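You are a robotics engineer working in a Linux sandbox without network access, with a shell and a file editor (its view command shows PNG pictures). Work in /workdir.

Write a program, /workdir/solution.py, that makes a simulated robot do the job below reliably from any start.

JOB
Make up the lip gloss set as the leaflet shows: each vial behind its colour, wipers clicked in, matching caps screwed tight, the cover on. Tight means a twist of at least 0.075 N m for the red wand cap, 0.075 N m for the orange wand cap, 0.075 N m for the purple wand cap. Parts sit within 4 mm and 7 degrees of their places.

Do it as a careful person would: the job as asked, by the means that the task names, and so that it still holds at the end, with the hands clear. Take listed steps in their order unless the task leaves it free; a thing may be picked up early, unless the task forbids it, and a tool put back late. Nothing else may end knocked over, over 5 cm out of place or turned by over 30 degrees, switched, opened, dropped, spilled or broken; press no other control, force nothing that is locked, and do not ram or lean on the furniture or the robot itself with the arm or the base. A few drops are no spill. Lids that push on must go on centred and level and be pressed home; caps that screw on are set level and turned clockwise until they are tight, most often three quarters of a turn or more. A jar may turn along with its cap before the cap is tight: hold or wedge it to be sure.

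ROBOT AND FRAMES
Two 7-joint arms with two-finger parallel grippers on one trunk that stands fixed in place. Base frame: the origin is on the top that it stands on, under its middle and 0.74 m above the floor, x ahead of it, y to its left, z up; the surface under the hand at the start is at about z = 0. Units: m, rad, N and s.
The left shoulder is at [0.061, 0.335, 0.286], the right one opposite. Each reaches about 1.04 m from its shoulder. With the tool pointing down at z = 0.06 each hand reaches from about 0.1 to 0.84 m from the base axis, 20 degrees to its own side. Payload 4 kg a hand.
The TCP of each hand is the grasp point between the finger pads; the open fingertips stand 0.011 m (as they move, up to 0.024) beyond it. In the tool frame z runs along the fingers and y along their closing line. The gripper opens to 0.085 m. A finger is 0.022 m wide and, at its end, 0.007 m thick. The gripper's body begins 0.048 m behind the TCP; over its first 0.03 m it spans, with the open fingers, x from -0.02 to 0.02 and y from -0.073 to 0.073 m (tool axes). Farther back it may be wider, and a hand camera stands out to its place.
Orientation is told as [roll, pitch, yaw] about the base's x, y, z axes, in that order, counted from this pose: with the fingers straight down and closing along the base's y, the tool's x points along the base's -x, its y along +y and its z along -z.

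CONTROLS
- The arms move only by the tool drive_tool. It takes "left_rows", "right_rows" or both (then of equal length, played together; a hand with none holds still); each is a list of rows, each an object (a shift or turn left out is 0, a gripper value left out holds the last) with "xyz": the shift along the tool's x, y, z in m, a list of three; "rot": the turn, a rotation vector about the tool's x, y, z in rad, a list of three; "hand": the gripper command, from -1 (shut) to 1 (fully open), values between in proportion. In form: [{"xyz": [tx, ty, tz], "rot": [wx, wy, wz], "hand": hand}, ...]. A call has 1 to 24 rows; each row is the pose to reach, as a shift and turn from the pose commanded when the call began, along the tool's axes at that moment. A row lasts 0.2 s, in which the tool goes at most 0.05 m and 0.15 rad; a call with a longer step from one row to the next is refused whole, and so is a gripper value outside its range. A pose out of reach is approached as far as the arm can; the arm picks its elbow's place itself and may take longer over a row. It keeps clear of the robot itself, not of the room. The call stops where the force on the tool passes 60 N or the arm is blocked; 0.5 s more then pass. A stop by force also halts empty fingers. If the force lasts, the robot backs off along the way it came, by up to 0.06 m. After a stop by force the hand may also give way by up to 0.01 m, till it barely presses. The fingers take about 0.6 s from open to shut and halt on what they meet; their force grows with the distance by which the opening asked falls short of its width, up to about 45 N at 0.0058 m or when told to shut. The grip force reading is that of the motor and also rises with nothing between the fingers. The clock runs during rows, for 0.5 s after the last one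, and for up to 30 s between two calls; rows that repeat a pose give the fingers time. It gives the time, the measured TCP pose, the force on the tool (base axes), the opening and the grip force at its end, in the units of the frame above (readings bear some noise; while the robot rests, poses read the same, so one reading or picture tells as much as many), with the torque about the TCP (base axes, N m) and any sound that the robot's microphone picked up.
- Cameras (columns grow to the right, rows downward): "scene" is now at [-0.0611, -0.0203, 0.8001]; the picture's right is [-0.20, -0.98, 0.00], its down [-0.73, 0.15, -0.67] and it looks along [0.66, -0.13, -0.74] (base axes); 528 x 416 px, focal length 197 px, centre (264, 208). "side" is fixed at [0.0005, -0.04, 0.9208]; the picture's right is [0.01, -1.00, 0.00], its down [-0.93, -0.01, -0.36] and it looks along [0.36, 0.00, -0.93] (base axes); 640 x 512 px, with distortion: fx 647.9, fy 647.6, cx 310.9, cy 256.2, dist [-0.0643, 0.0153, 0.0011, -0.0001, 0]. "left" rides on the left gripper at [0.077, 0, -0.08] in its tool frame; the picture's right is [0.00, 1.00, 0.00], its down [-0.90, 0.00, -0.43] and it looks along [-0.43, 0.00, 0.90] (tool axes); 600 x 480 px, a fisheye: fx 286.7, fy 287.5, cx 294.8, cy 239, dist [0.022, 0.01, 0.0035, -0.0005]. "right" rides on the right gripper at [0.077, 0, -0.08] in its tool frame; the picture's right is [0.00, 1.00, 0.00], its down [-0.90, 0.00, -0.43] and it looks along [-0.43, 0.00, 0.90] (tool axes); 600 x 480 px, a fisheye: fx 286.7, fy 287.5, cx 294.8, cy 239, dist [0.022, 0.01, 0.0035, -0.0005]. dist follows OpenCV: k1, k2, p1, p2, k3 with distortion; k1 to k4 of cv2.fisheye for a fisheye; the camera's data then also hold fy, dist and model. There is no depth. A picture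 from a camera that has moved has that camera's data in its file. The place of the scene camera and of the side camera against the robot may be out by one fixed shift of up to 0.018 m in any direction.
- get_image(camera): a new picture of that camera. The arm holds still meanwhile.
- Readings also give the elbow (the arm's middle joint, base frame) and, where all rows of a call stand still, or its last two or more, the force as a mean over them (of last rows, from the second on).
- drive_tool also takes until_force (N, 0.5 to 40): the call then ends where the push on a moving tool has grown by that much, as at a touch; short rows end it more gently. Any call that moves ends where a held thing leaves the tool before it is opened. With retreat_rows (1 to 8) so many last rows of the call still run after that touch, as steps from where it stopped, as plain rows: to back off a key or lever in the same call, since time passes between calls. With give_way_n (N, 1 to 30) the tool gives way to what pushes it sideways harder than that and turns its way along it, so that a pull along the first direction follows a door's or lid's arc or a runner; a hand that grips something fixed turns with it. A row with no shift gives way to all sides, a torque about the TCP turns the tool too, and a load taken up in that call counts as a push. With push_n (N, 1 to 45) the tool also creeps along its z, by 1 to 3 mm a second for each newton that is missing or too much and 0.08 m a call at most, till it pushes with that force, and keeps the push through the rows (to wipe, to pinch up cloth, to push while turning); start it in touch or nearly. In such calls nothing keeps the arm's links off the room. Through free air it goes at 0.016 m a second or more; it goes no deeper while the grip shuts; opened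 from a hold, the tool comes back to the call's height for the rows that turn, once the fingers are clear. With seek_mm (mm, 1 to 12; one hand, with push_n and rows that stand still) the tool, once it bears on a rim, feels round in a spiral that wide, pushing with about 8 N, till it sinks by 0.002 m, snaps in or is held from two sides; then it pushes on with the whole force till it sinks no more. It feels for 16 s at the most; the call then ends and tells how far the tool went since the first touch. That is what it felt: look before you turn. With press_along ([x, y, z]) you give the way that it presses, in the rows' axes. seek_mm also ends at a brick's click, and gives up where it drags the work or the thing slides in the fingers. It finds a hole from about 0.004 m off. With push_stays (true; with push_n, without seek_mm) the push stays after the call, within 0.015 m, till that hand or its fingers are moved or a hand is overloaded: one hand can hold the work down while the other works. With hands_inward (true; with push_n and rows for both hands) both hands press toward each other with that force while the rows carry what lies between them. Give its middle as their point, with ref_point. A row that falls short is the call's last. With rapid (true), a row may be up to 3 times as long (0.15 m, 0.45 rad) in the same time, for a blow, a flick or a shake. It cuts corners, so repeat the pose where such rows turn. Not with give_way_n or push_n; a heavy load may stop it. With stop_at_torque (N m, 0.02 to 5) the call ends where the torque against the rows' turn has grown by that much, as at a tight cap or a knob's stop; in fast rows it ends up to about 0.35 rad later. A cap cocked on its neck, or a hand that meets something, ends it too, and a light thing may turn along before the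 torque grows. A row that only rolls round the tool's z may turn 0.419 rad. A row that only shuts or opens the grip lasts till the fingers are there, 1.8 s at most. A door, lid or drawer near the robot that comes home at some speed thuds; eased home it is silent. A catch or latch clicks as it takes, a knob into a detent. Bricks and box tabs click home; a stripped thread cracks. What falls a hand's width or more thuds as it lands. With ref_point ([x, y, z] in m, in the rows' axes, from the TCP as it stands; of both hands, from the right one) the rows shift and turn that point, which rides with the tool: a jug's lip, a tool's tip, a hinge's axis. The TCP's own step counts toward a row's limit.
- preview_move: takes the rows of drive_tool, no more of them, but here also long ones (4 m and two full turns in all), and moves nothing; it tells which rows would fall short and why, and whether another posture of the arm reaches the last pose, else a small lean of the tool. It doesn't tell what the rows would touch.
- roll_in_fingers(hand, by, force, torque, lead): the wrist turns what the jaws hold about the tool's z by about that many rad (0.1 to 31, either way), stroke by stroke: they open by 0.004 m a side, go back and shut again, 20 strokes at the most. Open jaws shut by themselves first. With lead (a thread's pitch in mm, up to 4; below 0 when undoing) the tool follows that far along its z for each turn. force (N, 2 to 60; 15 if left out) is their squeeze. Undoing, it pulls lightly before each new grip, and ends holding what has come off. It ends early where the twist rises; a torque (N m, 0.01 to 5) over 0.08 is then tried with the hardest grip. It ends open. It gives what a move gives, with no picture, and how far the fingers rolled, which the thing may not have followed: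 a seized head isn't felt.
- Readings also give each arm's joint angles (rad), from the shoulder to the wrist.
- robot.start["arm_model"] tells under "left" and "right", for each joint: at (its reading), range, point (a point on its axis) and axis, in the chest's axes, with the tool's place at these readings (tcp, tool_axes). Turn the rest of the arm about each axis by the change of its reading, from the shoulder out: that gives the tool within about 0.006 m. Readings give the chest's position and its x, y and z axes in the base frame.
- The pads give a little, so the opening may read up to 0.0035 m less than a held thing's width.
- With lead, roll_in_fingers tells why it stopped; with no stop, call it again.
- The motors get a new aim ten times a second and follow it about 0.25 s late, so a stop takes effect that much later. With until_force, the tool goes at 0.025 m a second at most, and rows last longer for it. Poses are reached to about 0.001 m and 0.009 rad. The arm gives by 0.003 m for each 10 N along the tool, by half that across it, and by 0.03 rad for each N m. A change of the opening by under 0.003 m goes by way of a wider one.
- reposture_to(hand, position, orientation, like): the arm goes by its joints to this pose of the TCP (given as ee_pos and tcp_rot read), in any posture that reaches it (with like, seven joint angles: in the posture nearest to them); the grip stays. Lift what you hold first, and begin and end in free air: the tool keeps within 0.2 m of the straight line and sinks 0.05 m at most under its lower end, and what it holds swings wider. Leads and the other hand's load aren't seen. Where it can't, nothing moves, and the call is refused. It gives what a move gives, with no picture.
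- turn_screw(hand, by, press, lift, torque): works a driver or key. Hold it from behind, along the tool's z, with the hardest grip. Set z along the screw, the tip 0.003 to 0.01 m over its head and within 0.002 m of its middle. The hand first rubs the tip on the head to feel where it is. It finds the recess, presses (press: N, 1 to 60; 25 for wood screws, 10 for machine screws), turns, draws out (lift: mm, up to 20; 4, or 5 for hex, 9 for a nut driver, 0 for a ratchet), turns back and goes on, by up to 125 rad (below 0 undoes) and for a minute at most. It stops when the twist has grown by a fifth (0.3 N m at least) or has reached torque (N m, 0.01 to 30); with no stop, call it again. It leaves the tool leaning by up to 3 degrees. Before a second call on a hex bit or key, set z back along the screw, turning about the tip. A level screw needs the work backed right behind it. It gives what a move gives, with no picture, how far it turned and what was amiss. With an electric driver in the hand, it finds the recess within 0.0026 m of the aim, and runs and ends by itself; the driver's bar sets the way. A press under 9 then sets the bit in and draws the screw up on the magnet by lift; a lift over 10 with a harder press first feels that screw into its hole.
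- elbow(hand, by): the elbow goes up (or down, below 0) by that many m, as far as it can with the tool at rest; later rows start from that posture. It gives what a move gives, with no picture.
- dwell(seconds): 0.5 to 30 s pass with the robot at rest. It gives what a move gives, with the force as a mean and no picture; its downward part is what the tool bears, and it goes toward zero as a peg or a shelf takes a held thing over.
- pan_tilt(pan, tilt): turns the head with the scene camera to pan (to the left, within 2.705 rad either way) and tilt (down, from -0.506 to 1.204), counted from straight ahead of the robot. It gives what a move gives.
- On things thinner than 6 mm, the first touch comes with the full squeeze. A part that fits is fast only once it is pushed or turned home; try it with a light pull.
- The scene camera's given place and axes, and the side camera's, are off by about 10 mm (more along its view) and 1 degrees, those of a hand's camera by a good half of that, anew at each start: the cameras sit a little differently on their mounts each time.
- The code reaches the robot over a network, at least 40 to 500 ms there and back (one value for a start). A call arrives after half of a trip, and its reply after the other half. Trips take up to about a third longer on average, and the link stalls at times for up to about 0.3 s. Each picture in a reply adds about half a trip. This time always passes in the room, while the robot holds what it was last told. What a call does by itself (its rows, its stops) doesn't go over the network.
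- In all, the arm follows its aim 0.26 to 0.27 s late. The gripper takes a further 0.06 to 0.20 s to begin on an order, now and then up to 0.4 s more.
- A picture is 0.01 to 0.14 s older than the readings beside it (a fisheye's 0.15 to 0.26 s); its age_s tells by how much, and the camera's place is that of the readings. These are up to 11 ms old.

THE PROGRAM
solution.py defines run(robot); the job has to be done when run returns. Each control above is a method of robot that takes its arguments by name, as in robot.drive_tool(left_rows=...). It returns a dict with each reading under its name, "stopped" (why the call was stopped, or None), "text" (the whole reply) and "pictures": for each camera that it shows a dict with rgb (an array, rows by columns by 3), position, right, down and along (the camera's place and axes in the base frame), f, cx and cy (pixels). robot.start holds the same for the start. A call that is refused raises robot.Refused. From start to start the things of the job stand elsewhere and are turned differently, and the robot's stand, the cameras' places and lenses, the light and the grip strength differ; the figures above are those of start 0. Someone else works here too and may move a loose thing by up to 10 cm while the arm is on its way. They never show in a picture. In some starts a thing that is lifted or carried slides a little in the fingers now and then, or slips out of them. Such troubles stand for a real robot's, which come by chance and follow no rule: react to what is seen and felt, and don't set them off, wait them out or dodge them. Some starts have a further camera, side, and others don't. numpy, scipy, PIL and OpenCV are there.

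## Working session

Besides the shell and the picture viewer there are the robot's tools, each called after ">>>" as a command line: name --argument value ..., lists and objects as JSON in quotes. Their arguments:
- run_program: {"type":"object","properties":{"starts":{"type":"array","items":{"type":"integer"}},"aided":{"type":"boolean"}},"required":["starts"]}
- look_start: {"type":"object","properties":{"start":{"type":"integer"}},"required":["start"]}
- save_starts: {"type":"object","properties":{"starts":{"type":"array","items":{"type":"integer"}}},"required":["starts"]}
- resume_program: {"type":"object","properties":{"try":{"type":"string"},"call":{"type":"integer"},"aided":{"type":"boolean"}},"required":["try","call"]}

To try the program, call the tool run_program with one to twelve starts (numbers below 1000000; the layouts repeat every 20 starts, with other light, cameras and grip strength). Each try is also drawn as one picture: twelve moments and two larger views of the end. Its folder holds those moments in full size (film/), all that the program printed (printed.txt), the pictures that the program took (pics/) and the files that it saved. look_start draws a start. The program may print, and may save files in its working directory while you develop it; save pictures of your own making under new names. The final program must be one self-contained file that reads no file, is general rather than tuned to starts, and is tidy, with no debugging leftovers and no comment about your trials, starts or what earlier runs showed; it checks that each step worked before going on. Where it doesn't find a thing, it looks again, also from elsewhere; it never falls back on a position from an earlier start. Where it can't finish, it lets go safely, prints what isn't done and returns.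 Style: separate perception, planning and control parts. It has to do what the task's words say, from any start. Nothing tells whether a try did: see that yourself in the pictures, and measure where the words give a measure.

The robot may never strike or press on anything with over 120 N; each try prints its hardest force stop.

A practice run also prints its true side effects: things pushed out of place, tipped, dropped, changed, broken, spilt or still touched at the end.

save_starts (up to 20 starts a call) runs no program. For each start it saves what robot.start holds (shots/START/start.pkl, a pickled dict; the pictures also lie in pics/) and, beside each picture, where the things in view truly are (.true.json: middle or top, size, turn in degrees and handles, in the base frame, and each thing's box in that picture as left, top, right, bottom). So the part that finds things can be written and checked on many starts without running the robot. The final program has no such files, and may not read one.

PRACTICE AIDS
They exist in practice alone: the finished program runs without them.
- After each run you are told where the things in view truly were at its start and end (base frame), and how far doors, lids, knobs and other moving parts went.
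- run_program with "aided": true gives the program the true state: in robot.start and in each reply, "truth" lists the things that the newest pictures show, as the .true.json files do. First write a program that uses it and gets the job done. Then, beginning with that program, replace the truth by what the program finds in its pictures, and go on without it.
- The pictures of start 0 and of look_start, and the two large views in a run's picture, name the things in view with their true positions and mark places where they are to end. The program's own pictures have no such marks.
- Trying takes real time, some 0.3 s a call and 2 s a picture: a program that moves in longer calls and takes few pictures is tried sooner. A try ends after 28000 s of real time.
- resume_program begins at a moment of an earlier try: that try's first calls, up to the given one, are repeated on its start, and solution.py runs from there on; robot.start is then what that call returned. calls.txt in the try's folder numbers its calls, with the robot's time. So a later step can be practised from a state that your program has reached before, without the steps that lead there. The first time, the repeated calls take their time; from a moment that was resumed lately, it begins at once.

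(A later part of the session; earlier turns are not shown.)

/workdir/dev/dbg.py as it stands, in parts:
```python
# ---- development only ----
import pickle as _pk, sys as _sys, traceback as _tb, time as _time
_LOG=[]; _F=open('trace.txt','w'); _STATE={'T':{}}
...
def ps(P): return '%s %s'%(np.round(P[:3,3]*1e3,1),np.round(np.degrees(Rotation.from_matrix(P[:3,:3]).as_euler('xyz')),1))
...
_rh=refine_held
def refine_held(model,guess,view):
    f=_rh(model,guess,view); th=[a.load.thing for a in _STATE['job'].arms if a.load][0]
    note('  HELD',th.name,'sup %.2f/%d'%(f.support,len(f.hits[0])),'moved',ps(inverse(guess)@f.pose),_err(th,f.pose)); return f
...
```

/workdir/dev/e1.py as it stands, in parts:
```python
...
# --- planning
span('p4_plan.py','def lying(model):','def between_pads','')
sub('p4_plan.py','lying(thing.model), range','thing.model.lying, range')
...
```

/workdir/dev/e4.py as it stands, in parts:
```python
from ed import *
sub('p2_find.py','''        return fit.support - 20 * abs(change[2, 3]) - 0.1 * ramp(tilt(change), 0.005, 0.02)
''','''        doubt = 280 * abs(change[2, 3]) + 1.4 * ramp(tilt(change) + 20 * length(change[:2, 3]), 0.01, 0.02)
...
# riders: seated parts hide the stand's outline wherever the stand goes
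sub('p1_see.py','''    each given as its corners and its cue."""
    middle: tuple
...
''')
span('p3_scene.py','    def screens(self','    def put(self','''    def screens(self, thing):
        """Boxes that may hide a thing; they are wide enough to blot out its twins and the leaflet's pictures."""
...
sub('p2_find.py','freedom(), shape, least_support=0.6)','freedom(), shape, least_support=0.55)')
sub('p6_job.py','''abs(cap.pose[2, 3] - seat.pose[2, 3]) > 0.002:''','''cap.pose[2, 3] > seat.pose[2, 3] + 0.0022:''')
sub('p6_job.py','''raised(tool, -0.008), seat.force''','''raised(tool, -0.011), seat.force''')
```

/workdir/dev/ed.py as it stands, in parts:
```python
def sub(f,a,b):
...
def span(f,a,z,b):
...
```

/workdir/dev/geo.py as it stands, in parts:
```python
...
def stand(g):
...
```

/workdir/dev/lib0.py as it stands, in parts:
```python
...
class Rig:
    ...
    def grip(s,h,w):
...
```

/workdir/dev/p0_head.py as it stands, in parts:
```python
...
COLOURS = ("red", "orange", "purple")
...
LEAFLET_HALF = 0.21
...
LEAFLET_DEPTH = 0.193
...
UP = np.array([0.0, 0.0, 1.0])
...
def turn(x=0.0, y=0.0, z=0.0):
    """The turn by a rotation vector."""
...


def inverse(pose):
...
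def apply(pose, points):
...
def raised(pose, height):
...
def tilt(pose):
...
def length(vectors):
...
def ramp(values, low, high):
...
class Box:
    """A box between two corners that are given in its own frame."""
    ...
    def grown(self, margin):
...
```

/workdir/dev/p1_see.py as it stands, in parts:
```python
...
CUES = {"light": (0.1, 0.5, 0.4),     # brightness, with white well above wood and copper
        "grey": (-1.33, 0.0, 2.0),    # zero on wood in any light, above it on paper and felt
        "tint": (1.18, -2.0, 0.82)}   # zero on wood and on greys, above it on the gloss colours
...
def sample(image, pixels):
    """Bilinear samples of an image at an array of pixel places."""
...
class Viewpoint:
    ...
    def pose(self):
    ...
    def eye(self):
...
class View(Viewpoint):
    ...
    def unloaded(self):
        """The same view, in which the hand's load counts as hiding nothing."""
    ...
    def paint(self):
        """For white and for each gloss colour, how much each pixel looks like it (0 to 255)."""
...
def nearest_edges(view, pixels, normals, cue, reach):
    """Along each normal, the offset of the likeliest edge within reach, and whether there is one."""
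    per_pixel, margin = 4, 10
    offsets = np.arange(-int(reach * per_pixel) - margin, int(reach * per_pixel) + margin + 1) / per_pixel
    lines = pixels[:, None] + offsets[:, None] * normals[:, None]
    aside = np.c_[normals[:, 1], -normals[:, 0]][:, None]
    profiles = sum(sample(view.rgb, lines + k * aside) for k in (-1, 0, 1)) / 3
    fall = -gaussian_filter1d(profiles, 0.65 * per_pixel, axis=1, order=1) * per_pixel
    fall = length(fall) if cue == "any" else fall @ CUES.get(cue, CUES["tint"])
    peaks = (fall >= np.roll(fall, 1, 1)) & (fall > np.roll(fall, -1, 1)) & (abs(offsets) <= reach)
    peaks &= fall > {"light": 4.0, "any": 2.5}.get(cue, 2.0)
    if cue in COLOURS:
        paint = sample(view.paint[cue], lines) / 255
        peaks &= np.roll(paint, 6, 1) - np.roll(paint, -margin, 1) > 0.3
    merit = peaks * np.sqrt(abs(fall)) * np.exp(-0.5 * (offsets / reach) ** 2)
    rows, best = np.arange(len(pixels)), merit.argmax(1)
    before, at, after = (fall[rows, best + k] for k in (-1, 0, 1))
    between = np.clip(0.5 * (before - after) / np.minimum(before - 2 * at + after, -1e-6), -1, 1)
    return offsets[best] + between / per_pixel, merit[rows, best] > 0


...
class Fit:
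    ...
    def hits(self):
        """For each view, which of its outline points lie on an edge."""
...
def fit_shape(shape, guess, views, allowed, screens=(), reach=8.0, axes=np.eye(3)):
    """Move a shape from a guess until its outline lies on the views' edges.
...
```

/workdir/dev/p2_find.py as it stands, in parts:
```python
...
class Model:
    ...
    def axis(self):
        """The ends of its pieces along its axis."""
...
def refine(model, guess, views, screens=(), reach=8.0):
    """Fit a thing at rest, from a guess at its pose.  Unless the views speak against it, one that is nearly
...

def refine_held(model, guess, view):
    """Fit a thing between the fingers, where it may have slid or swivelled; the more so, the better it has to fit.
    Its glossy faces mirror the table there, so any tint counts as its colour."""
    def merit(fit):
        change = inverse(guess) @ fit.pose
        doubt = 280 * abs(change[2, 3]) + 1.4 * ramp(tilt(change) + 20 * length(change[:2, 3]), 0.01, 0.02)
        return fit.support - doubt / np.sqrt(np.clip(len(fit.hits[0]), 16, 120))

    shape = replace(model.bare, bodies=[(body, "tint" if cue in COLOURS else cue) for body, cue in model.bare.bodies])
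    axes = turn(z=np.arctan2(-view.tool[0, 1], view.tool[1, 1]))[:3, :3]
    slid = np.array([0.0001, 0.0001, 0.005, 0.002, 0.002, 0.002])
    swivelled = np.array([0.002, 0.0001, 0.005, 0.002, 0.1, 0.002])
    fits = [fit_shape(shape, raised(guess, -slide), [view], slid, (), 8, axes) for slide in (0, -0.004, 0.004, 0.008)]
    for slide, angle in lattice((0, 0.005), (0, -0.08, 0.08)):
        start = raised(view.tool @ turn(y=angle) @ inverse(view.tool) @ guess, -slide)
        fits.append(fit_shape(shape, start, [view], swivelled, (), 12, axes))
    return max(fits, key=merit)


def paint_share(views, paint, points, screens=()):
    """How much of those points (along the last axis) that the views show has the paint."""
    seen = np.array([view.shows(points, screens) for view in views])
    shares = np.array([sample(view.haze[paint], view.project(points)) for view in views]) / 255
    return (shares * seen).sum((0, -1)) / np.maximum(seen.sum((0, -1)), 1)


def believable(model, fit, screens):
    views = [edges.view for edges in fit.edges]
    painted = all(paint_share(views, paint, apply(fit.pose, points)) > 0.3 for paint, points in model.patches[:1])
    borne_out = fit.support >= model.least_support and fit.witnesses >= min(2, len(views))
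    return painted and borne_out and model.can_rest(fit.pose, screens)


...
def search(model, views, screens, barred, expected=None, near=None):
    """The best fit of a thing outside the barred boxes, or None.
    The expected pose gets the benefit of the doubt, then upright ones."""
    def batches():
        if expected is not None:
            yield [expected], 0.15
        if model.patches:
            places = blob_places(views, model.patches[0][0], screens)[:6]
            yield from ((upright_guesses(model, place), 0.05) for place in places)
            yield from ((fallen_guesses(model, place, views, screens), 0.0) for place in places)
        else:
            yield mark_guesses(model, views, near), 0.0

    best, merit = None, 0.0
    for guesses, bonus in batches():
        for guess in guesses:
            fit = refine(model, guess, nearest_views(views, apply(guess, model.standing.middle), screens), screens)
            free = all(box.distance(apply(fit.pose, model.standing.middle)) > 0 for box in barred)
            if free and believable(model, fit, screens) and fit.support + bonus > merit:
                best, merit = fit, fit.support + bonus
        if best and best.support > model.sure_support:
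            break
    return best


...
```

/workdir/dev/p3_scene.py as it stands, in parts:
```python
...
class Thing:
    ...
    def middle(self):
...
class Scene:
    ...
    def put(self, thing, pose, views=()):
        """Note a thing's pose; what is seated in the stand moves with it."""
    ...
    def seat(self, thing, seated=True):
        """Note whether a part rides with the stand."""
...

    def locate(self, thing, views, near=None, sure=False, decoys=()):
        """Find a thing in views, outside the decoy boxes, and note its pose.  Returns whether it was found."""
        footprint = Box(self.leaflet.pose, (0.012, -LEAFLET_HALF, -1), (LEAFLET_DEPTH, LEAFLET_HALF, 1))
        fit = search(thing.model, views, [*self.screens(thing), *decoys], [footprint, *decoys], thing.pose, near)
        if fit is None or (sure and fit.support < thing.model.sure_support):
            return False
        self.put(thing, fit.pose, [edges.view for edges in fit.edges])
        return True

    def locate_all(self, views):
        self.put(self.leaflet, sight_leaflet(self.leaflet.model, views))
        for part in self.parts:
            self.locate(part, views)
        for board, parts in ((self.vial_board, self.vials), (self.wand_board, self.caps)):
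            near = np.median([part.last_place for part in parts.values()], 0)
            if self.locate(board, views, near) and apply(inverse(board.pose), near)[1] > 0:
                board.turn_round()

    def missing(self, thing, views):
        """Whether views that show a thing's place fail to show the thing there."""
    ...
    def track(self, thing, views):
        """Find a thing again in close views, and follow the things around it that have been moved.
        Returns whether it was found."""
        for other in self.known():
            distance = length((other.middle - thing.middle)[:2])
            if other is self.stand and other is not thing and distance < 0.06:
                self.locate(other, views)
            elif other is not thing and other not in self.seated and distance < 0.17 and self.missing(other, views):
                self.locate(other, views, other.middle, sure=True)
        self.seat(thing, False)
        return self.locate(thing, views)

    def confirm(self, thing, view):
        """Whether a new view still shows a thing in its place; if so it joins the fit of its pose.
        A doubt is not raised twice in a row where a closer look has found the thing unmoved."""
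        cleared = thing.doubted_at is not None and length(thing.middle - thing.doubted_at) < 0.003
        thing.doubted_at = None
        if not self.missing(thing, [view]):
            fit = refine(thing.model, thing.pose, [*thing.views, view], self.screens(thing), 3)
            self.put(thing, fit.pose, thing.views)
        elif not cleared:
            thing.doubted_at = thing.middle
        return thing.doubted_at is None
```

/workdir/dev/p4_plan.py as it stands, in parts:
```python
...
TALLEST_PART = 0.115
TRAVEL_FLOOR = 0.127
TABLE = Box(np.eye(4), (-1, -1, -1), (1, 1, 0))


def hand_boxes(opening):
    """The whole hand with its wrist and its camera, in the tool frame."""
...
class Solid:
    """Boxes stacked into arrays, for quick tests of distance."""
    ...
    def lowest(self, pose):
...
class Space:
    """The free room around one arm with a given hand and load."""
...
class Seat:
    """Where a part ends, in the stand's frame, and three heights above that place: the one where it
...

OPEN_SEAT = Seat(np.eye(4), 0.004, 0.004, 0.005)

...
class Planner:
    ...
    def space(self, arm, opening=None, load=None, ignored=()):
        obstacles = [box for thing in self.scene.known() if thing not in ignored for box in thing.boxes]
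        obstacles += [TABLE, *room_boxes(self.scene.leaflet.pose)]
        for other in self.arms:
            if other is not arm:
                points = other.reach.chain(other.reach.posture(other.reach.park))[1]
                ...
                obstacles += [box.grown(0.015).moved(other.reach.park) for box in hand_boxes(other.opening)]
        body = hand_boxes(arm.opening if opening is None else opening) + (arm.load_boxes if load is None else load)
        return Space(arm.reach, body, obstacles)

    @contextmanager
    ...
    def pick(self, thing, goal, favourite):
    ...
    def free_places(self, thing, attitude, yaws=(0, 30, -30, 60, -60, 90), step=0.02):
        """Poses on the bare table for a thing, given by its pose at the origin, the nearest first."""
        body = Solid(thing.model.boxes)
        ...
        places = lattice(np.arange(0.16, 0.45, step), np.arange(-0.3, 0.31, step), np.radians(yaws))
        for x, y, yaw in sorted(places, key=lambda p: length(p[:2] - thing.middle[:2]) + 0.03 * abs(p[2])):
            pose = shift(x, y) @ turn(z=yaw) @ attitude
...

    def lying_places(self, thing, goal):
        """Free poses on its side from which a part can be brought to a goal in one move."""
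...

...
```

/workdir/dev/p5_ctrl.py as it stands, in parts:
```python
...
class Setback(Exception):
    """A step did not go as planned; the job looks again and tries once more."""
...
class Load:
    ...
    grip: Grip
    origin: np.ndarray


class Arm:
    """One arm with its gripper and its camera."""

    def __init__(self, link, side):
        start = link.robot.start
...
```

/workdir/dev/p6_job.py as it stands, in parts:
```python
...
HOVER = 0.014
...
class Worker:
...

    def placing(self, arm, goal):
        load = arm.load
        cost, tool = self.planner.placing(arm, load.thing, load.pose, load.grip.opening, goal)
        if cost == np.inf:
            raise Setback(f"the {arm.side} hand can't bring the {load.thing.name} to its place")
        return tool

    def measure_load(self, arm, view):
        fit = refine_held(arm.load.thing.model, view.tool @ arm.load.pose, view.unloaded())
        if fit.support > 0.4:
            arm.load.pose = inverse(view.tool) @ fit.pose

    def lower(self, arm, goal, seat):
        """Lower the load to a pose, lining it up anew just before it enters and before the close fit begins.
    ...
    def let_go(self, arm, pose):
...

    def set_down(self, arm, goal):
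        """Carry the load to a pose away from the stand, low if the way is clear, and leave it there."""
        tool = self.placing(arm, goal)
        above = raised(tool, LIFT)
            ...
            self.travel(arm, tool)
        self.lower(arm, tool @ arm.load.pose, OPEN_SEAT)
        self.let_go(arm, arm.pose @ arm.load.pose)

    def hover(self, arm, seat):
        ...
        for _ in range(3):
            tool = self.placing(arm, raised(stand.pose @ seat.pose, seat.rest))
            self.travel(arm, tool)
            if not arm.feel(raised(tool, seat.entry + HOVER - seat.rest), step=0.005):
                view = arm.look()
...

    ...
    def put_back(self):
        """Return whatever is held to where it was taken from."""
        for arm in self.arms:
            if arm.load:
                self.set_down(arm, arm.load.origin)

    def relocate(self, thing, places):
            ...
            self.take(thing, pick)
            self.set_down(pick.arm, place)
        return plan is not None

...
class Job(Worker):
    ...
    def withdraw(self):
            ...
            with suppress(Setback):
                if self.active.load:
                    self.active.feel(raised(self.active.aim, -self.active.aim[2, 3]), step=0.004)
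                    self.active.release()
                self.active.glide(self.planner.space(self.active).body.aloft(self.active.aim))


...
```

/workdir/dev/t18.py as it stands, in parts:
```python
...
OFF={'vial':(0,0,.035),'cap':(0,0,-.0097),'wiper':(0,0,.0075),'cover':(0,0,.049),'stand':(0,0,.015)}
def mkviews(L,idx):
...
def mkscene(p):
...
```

View /workdir/view/a.png

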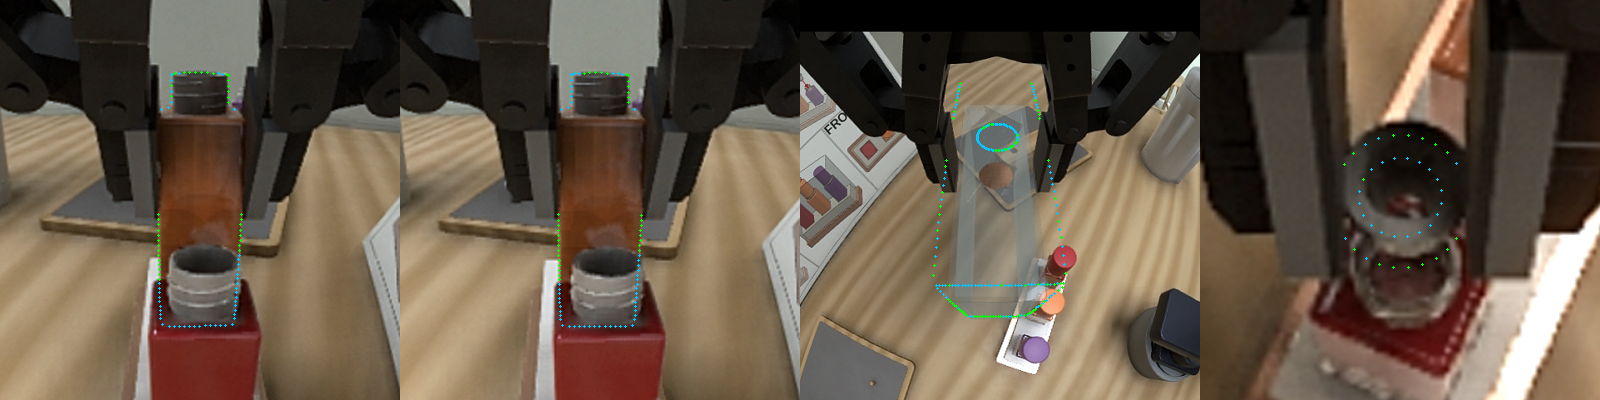

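```bash
cd /workdir/dev; mkdir -p bak19; cp p[0-9]_*.py bak19/; cat > e5.py <<'E'
from ed import *
span('p2_find.py','def refine_held','def paint_share','''def refine_held(model, guess, view, screens, overlap):
    """Fit a thing between the fingers, where it may have swivelled, or slid down by as much as they overlap it.
    A changed pose has to fit clearly better.  Glossy faces mirror the table there, so any tint counts as colour."""
    def merit(fit):
        change = inverse(guess) @ fit.pose
        doubt = 2 * ramp(abs(change[2, 3]), 0, 0.007) + 1.6 * ramp(tilt(change) + 20 * length(change[:2, 3]), 0.01, 0.02)
        return fit.support - doubt / np.sqrt(np.clip(len(fit.hits[0]), 16, 120))

    def best_fit(guesses, allowed, reach):
        return max((fit_shape(shape, pose, [view], np.array(allowed), screens, reach, axes) for pose in guesses), key=merit)

    shape = replace(model.bare, bodies=[(body, "tint" if cue in COLOURS else cue) for body, cue in model.bare.bodies])
    axes = turn(z=np.arctan2(-view.tool[0, 1], view.tool[1, 1]))[:3, :3]
    slid = best_fit([raised(guess, -slide) for slide in np.arange(-0.004, overlap, 0.004)],
                    (0.0001, 0.0001, 0.005, 0.002, 0.002, 0.002), 8)
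    swivels = [view.tool @ turn(y=angle) @ inverse(view.tool) for angle in (0, -0.08, 0.08)]
    swivelled = best_fit([swivel @ pose for swivel in swivels for pose in (guess, slid.pose)],
                         (0.002, 0.0001, 0.005, 0.002, 0.1, 0.002), 12)
    return max(slid, swivelled, key=merit) if swivelled.support > 0.6 else slid


''')
sub('p2_find.py','''def believable(model, fit, screens):
    views = [edges.view for edges in fit.edges]
''','''def believable(model, fit, screens, expected):
    """Whether a fit has the right paint and can rest there.  Unless it is where expected, two views must bear it out."""
    views = [edges.view for edges in fit.edges]
    unmoved = expected is not None and length(apply(fit.pose, model.axis) - apply(expected, model.axis)).max() < 0.003
''')
sub('p2_find.py','fit.witnesses >= min(2, len(views))','fit.witnesses >= (1 if unmoved else 2)')
sub('p2_find.py','believable(model, fit, screens) and','believable(model, fit, screens, expected) and')
sub('p1_see.py','''        paint = sample(view.paint[cue], lines) / 255
        peaks &= np.roll(paint, 6, 1) - np.roll(paint, -margin, 1) > 0.3
''','''        paint = sample(view.paint[cue], lines) / 255
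        tint = paint * (profiles @ CUES["tint"]) / (profiles.sum(-1) + 1)
        (paint_in, paint_out), (tint_in, tint_out) = ((np.roll(a, 6, 1), np.roll(a, -margin, 1)) for a in (paint, tint))
        peaks &= (paint_in - paint_out > 0.3) | (paint_in > 0.9) & (tint_out < 0.6 * tint_in)
''')
span('p3_scene.py','    def locate(self','    def locate_all','''    def barred(self, thing):
        """Boxes in which a thing's middle can't be: the leaflet's footprint, the rack and, for the stand, the boards."""
        boxes = [Box(self.leaflet.pose, (0.012, -LEAFLET_HALF, -1), (LEAFLET_DEPTH, LEAFLET_HALF, 1))]
        for board in (self.vial_board, self.wand_board):
            if board is not thing and board.pose is not None:
                boxes += [box.grown(0.022 if thing is self.stand else -0.005) for box in board.boxes]
        return boxes

    def locate(self, thing, views, near=None, sure=False, decoys=()):
        """Find a thing in views, outside the decoy boxes, and note its pose.  Returns whether it was found."""
        screens, barred = [*self.screens(thing), *decoys], [*self.barred(thing), *decoys]
        fit = search(thing.model, views, screens, barred, thing.pose, near)
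        if fit is None or (sure and fit.support < thing.model.sure_support):
            return False
        self.put(thing, fit.pose, [edges.view for edges in fit.edges])
        return True

    def touch_up(self, thing, views):
        self.put(thing, refine(thing.model, thing.pose, views, self.screens(thing), 3).pose, views)

''')
sub('p3_scene.py','''            if other is self.stand and other is not thing and distance < 0.06:
                self.locate(other, views)
            elif other is not thing and other not in self.seated and distance < 0.17 and self.missing(other, views):
                self.locate(other, views, other.middle, sure=True)
''','''            if other is not thing and other not in self.seated and distance < 0.17:
                beneath = other is self.stand and distance < 0.06
                if self.missing(other, views):
                    self.locate(other, views, other.middle, sure=not beneath)
                elif beneath:
                    self.touch_up(other, views)
''')
sub('p3_scene.py','''            fit = refine(thing.model, thing.pose, [*thing.views, view], self.screens(thing), 3)
            self.put(thing, fit.pose, thing.views)
''','''            self.touch_up(thing, [*thing.views[-4:], view])
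''')
sub('p3_scene.py','self.screens(thing), 3).pose, views)','self.screens(thing), 5).pose, views)')
# planning
sub('p4_plan.py','OPEN_SEAT = Seat(np.eye(4), 0.004, 0.004, 0.005)','OPEN_SEAT = Seat(np.eye(4), 0.004, 0.004, 0.03)')
sub('p4_plan.py','''        body = hand_boxes(arm.opening if opening is None else opening) + (arm.load_boxes if load is None else load)
        return Space(arm.reach, body, obstacles)
''','''        if load is None:
            load = [Box(box.pose, box.low - SLIDE_ROOM * UP, box.high) for box in arm.load_boxes]
        return Space(arm.reach, hand_boxes(arm.opening if opening is None else opening) + load, obstacles)
''')
sub('p4_plan.py','TRAVEL_FLOOR = 0.127\n','TRAVEL_FLOOR = 0.127\nSLIDE_ROOM = 0.01\n')
sub('p4_plan.py','length(p[:2] - thing.middle[:2])','length(p[:2] - thing.last_place[:2])')
sub('p4_plan.py','''    def lying_places(self''','''    def resting_places(self, load):
        """Where a load can be left: where it came from, else on the table, upright or sloping down to it."""
        yield load.origin
        model = load.thing.model
        for degrees in (0, 90) if model.axis[:, 2].min() == 0 else (90, 50):
            attitude = turn(y=np.radians(degrees))
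            attitude = raised(attitude, -Solid(model.boxes).lowest(attitude))
            yield from itertools.islice(self.free_places(load.thing, attitude, range(-135, 181, 45), 0.04), 60)

    def lying_places(self''')
sub('p5_ctrl.py','''    origin: np.ndarray
''','''    origin: np.ndarray

    @property
    def overlap(self):
        """How far the thing can slide down before it leaves the fingers."""
        return self.thing.model.boxes[0].high[2] - self.grip.height
''')
sub('p6_job.py','''        fit = refine_held(arm.load.thing.model, view.tool @ arm.load.pose, view.unloaded())
        if fit.support > 0.4:
            arm.load.pose = inverse(view.tool) @ fit.pose
''','''        load = arm.load
        fit = refine_held(load.thing.model, view.tool @ load.pose, view.unloaded(), self.scene.screens(load.thing),
                          load.overlap)
        if fit.support > 0.4:
            load.pose = inverse(view.tool) @ fit.pose
''')
sub('p6_job.py','''        self.lower(arm, tool @ arm.load.pose, OPEN_SEAT)
        self.let_go(arm, arm.pose @ arm.load.pose)
''','''        self.lower(arm, tool @ arm.load.pose, OPEN_SEAT)
        self.let_go(arm, tool @ arm.load.pose)
''')
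sub('p6_job.py','seat.entry + HOVER - seat.rest), step','seat.entry + arm.load.overlap + 0.006 - seat.rest), step')
span('p6_job.py','    def placing(self','    def measure_load','''    def placing(self, arm, goals):
        """The tool pose that brings the load to the first of some goals that it can be brought to."""
        load = arm.load
        for goal in goals:
            cost, tool = self.planner.placing(arm, load.thing, load.pose, load.grip.opening, goal)
            if cost < np.inf:
                return tool
        raise Setback(f"the {arm.side} hand can't bring the {load.thing.name} to its place")

''')
sub('p6_job.py','''    def set_down(self, arm, goal):
        """Carry the load to a pose away from the stand, low if the way is clear, and leave it there."""
        tool = self.placing(arm, goal)''','''    def set_down(self, arm, goals):
        """Carry the load to one of some poses away from the stand, low if the way is clear, and leave it there."""
        tool = self.placing(arm, goals)''')
sub('p6_job.py','self.placing(arm, raised(stand.pose @ seat.pose, seat.rest))','self.placing(arm, [raised(stand.pose @ seat.pose, seat.rest)])')
sub('p6_job.py','''        """Return whatever is held to where it was taken from."""
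        for arm in self.arms:
            if arm.load:
                self.set_down(arm, arm.load.origin)
''','''        if self.active.load:
            self.set_down(self.active, self.planner.resting_places(self.active.load))
''')
sub('p6_job.py','self.set_down(pick.arm, place)','self.set_down(pick.arm, [place])')
E
python3 e5.py; sed -i 's/def refine_held(model,guess,view):/def refine_held(model,guess,view,*r):/; s/f=_rh(model,guess,view);/f=_rh(model,guess,view,*r);/; s/^import pickle as _pk/import warnings; warnings.filterwarnings("ignore",message="Gimbal",module="")\nimport pickle as _pk/' dbg.py
cat > t11.py <<'E'
# held fits on all logged hover pictures; prints those that changed the pose or fit badly
from t18 import *
OV={'vial':.028,'cap':.0226,'wiper':.008,'cover':.03,'stand':.015}; n=0; t0=time.time()
for d in sorted(glob.glob('/workdir/runs/%s_start*/log.pkl'%sys.argv[1])):
    L=pickle.load(open(d,'rb')); out=[]
    for k,p in enumerate(L):
        if p.get('held') and (p['who'].endswith('hover>look') or len(sys.argv)>2):
            v=mkviews(L,[k])[0].unloaded(); sc=mkscene(p); name,h=p['held']; th=next(t for t in (sc.stand,*sc.parts) if t.name==name and t.pose is None); m=th.model
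            f=refine_held(m,v.tool@h,v,sc.screens(th),OV[m.kind]); ce=apply(f.pose,OFF[m.kind]); ch=inverse(v.tool@h)@f.pose; n+=1
            T=[t for t in p['truth'] or [] if m.kind in t['name'] and 'board' not in t['name']]
            t=min(T,key=lambda t:length(ce-t['centre'])) if T else None
            if length(ch[:3,3])>.003 or tilt(ch)>.02 or f.support<.5 or t and length(ce-t['centre'])>.003:
                out.append('%d:%s %.2f %s t%.0f %s'%(k,name[0]+m.kind[:2],f.support,np.int32(np.round(ch[:3,3]*1e3)),np.degrees(tilt(ch)),'E%s'%np.int32(np.round((ce-t['centre'])*1e3)) if t else ''))
    if out: print(d[14:25],' | '.join(out),flush=True)
print(n,time.time()-t0)
E
export OMP_NUM_THREADS=1; python3 t11.py '01[678]' > o1.txt & python3 t11.py 019 all; wait; cat o1.txt; python3 - <<'E'
from t18 import *
L=log(19,34); V=mkviews(L,[101,102]); sc=mkscene(L[101]); c=sc.caps['orange']; f=refine(c.model,c.pose,V,sc.screens(c)); print(f.support,f.witnesses,ps(f.pose))
E
```

```text
019_start22 98:pca 0.45 [0 0 1] t0 
019_start24 67:pvi 0.64 [ 0  0 -3] t0  | 116:pca 0.84 [0 0 3] t0  | 125:cco 0.87 [  0   0 -22] t0  | 126:cco 0.88 [  0   0 -27] t0  | 127:cco 0.93 [  0   0 -27] t0  | 128:cco 0.91 [  0   0 -27] t0 
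019_start34 46:ovi 0.92 [  0   0 -18] t0  | 68:wwi 0.77 [ 0 -1  1] t3  | 104:oca 0.67 [6 0 0] t13 
019_start37 32:ovi 0.72 [ 0  0 -5] t0  | 101:cco 0.74 [ 0  0 -5] t0 
108 62.78466486930847
017_start10 36:ovi 0.95 [-1  0 -2] t1 E[ 0  1 -2]
017_start8/ 65:wwi 0.76 [ 0  0 -1] t0 E[ -3  -1 -10] | 68:wwi 0.72 [0 0 0] t0 E[-3 -1 -7] | 123:oca 0.95 [1 0 0] t8 E[ 1 -1  0] | 124:oca 0.69 [0 0 0] t0 E[ 6 -4 -2] | 125:oca 0.62 [0 0 1] t0 E[10 -6 -2]
018_start28 31:ovi 0.45 [0 0 0] t0 
018_start31 95:cco 0.81 [-2  1  1] t2  | 96:cco 0.50 [ 0  0 -1] t0  | 100:cco 0.81 [ 2  1 -7] t0 
163 100.96645259857178
0.7792207792207793 2 [178.1  -50.13  64.7 ] [-0. -0.  0.]
```

```bash
cd /workdir/dev && ls && wc -l p*.py && cat mk.sh && cat t8.py
```

```text
a5.py
bak16
bak17
bak19
col.py
dbg.py
dv.py
e1.py
e2.py
e3.py
e4.py
e5.py
e6.py
e7.py
ed.py
eh.py
eh5.py
g2.py
g3.py
g4.py
geo.py
lib0.py
m.py
mk.sh
mt.pkl
mv.py
o1.txt
old
p0_head.py
p1_see.py
p2_find.py
p3_scene.py
p4_plan.py
p5_ctrl.py
p6_job.py
sm.sh
swivel.py
t1.py
t10.py
t11.py
t12.py
t13.py
t14.py
t15.py
t16.py
t17.py
t18.py
t19.py
t2.py
t20.py
t3.py
t4.py
t5.py
t6.py
t7.py
t8.py
t9.py
tq.sh
tr.sh
trf.sh
v1.py
v2.py
v3.py
xdrop.py
   244 p0_head.py
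   319 p1_see.py
   359 p2_find.py
   153 p3_scene.py
   493 p4_plan.py
   214 p5_ctrl.py
   423 p6_job.py
  2205 total
#!/bin/bash
# mk.sh            -> final solution.py ; mk.sh dbg [exp.py] -> with tracing
cd /workdir/dev
if [ "$1" = dbg ]; then cat p[0-9]_*.py $2 dbg.py > ../solution.py; else cat p[0-9]_*.py > ../solution.py; fi
python3 -m py_compile ../solution.py && rm -rf ../__pycache__
# offline planner test on the true scenes
from dv import *
class Rob:
    class Refused(Exception): pass
    def __init__(s,st): s.start=st; s.r=dict(st); s.t=0; s.n=0
    def rep(s): return {**{k:v for k,v in s.r.items() if k!='pictures'},'stopped':None,'text':''}
    def reposture_to(s,hand,position,orientation,like):
        s.t+=abs(np.array(like)-s.r[hand+'_joint angles']).max()/.35+1.5; s.n+=1
        s.r.update({hand+'_ee_pos':position,hand+'_tcp_rot':orientation,hand+'_joint angles':like}); return s.rep()
def setup(s):
    rob=Rob(start(s)); J=Job(rob); J.unfold(); return rob,J
def fill(J,s):
    sc=J.scene; TT=truth(s); T={t['name']:t for t in TT}
    lf=T['gloss set leaflet']; L=shift(*lf['centre'][:2])@turn(z=np.radians(lf['yaw']+90))@shift(-.0965)
    sc.leaflet.pose=L; sc.stand.pose=tpose(T['gloss stand'])
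    for c in COLOURS:
        if c+' gloss vial' in T: sc.put(sc.vials[c],tpose(T[c+' gloss vial']))
        if c+' wand cap' in T: sc.put(sc.caps[c],raised(tpose(T[c+' wand cap']),.05))
    for c,t in zip(COLOURS,[t for t in TT if 'wiper' in t['name']]): sc.put(sc.wipers[c],tpose(t))
    sc.cover.pose=tpose(T['clear cover']); sc.vial_board.pose=on_table(tpose(T['vial board']))@turn(z=np.pi); sc.wand_board.pose=on_table(tpose(T['wand board']))
if __name__=='__main__':
  for s in map(int,sys.argv[1:]):
    rob,J=setup(s); P=J.planner; sc=J.scene; t0=time.time(); out=[]
    try:
        for a in J.arms:
            side=np.sign(a.reach.shoulder[1])
            for x,y,yaw in SWEEP: J.travel(a,tool_pose((x,side*y,.18),side*yaw))
        out.append('sweep %d moves %.0fs'%(rob.n,rob.t)); fill(J,s)
        for a in J.arms[::-1]:
            for t in P.calibration_views(a): J.travel(a,t)
        out.append('cal %d %.0fs cpu %.0f'%(rob.n,rob.t,time.time()-t0))
        if not P.workable(sc.stand.pose,3.):
            t0=time.time()
            for k,pl in enumerate(itertools.islice(filter(P.workable,P.free_places(sc.stand,turn(z=heading(sc.stand.pose)))),12)):
                pk=P.pick(sc.stand,pl,J.active)
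                if pk: break
            out.append('\n   RELOC %d %s -> %s %s cpu %.0f\n'%(k,ps(sc.stand.pose),ps(pl),pk and (pk.arm.side,pk.grip,round(pk.cost,1)),time.time()-t0)); sc.stand.pose=pl
        t0=time.time()
        for th,seat in [(d[c],f(x)) for d,f in((sc.vials,vial_seat),(sc.wipers,wiper_seat),(sc.caps,cap_seat)) for c,x in zip(COLOURS,SOCKETS)]+[(sc.cover,cover_seat())]:
            if th.pose is not None:
                vs=[]
                for k in range(2):
                    a,t=P.close_view(J.free_arms()[:1 if k else 2],apply(th.pose,th.model.landmarks),sc.screens(th),vs); J.travel(a,t); vs.append(Viewpoint(a.camera,t,a.opening))
                pk=P.pick(th,raised(sc.stand.pose@seat.pose,seat.rest),J.active)
                out.append(th.model.kind[:2]+':'+a.side[0]+'%.0f'%(100*max(length(v.eye-th.middle) for v in vs))+(pk.arm.side[0].upper()+'%d/%.1f'%(pk.grip.lean,pk.cost) if pk else 'NONE'))
                if pk: J.travel(pk.arm,pk.tool)
            th.pose=sc.stand.pose@seat.pose; sc.seat(th)
            if th.model.kind=='cap' and not P.overhead(th,.092,.032,J.arms[1:],1.): out.append('NOSCREW')
        out.append('cpu %.0f'%(time.time()-t0))
    except Setback as e: out.append('SETBACK %s'%e)
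    print(s,*out,flush=True)
```

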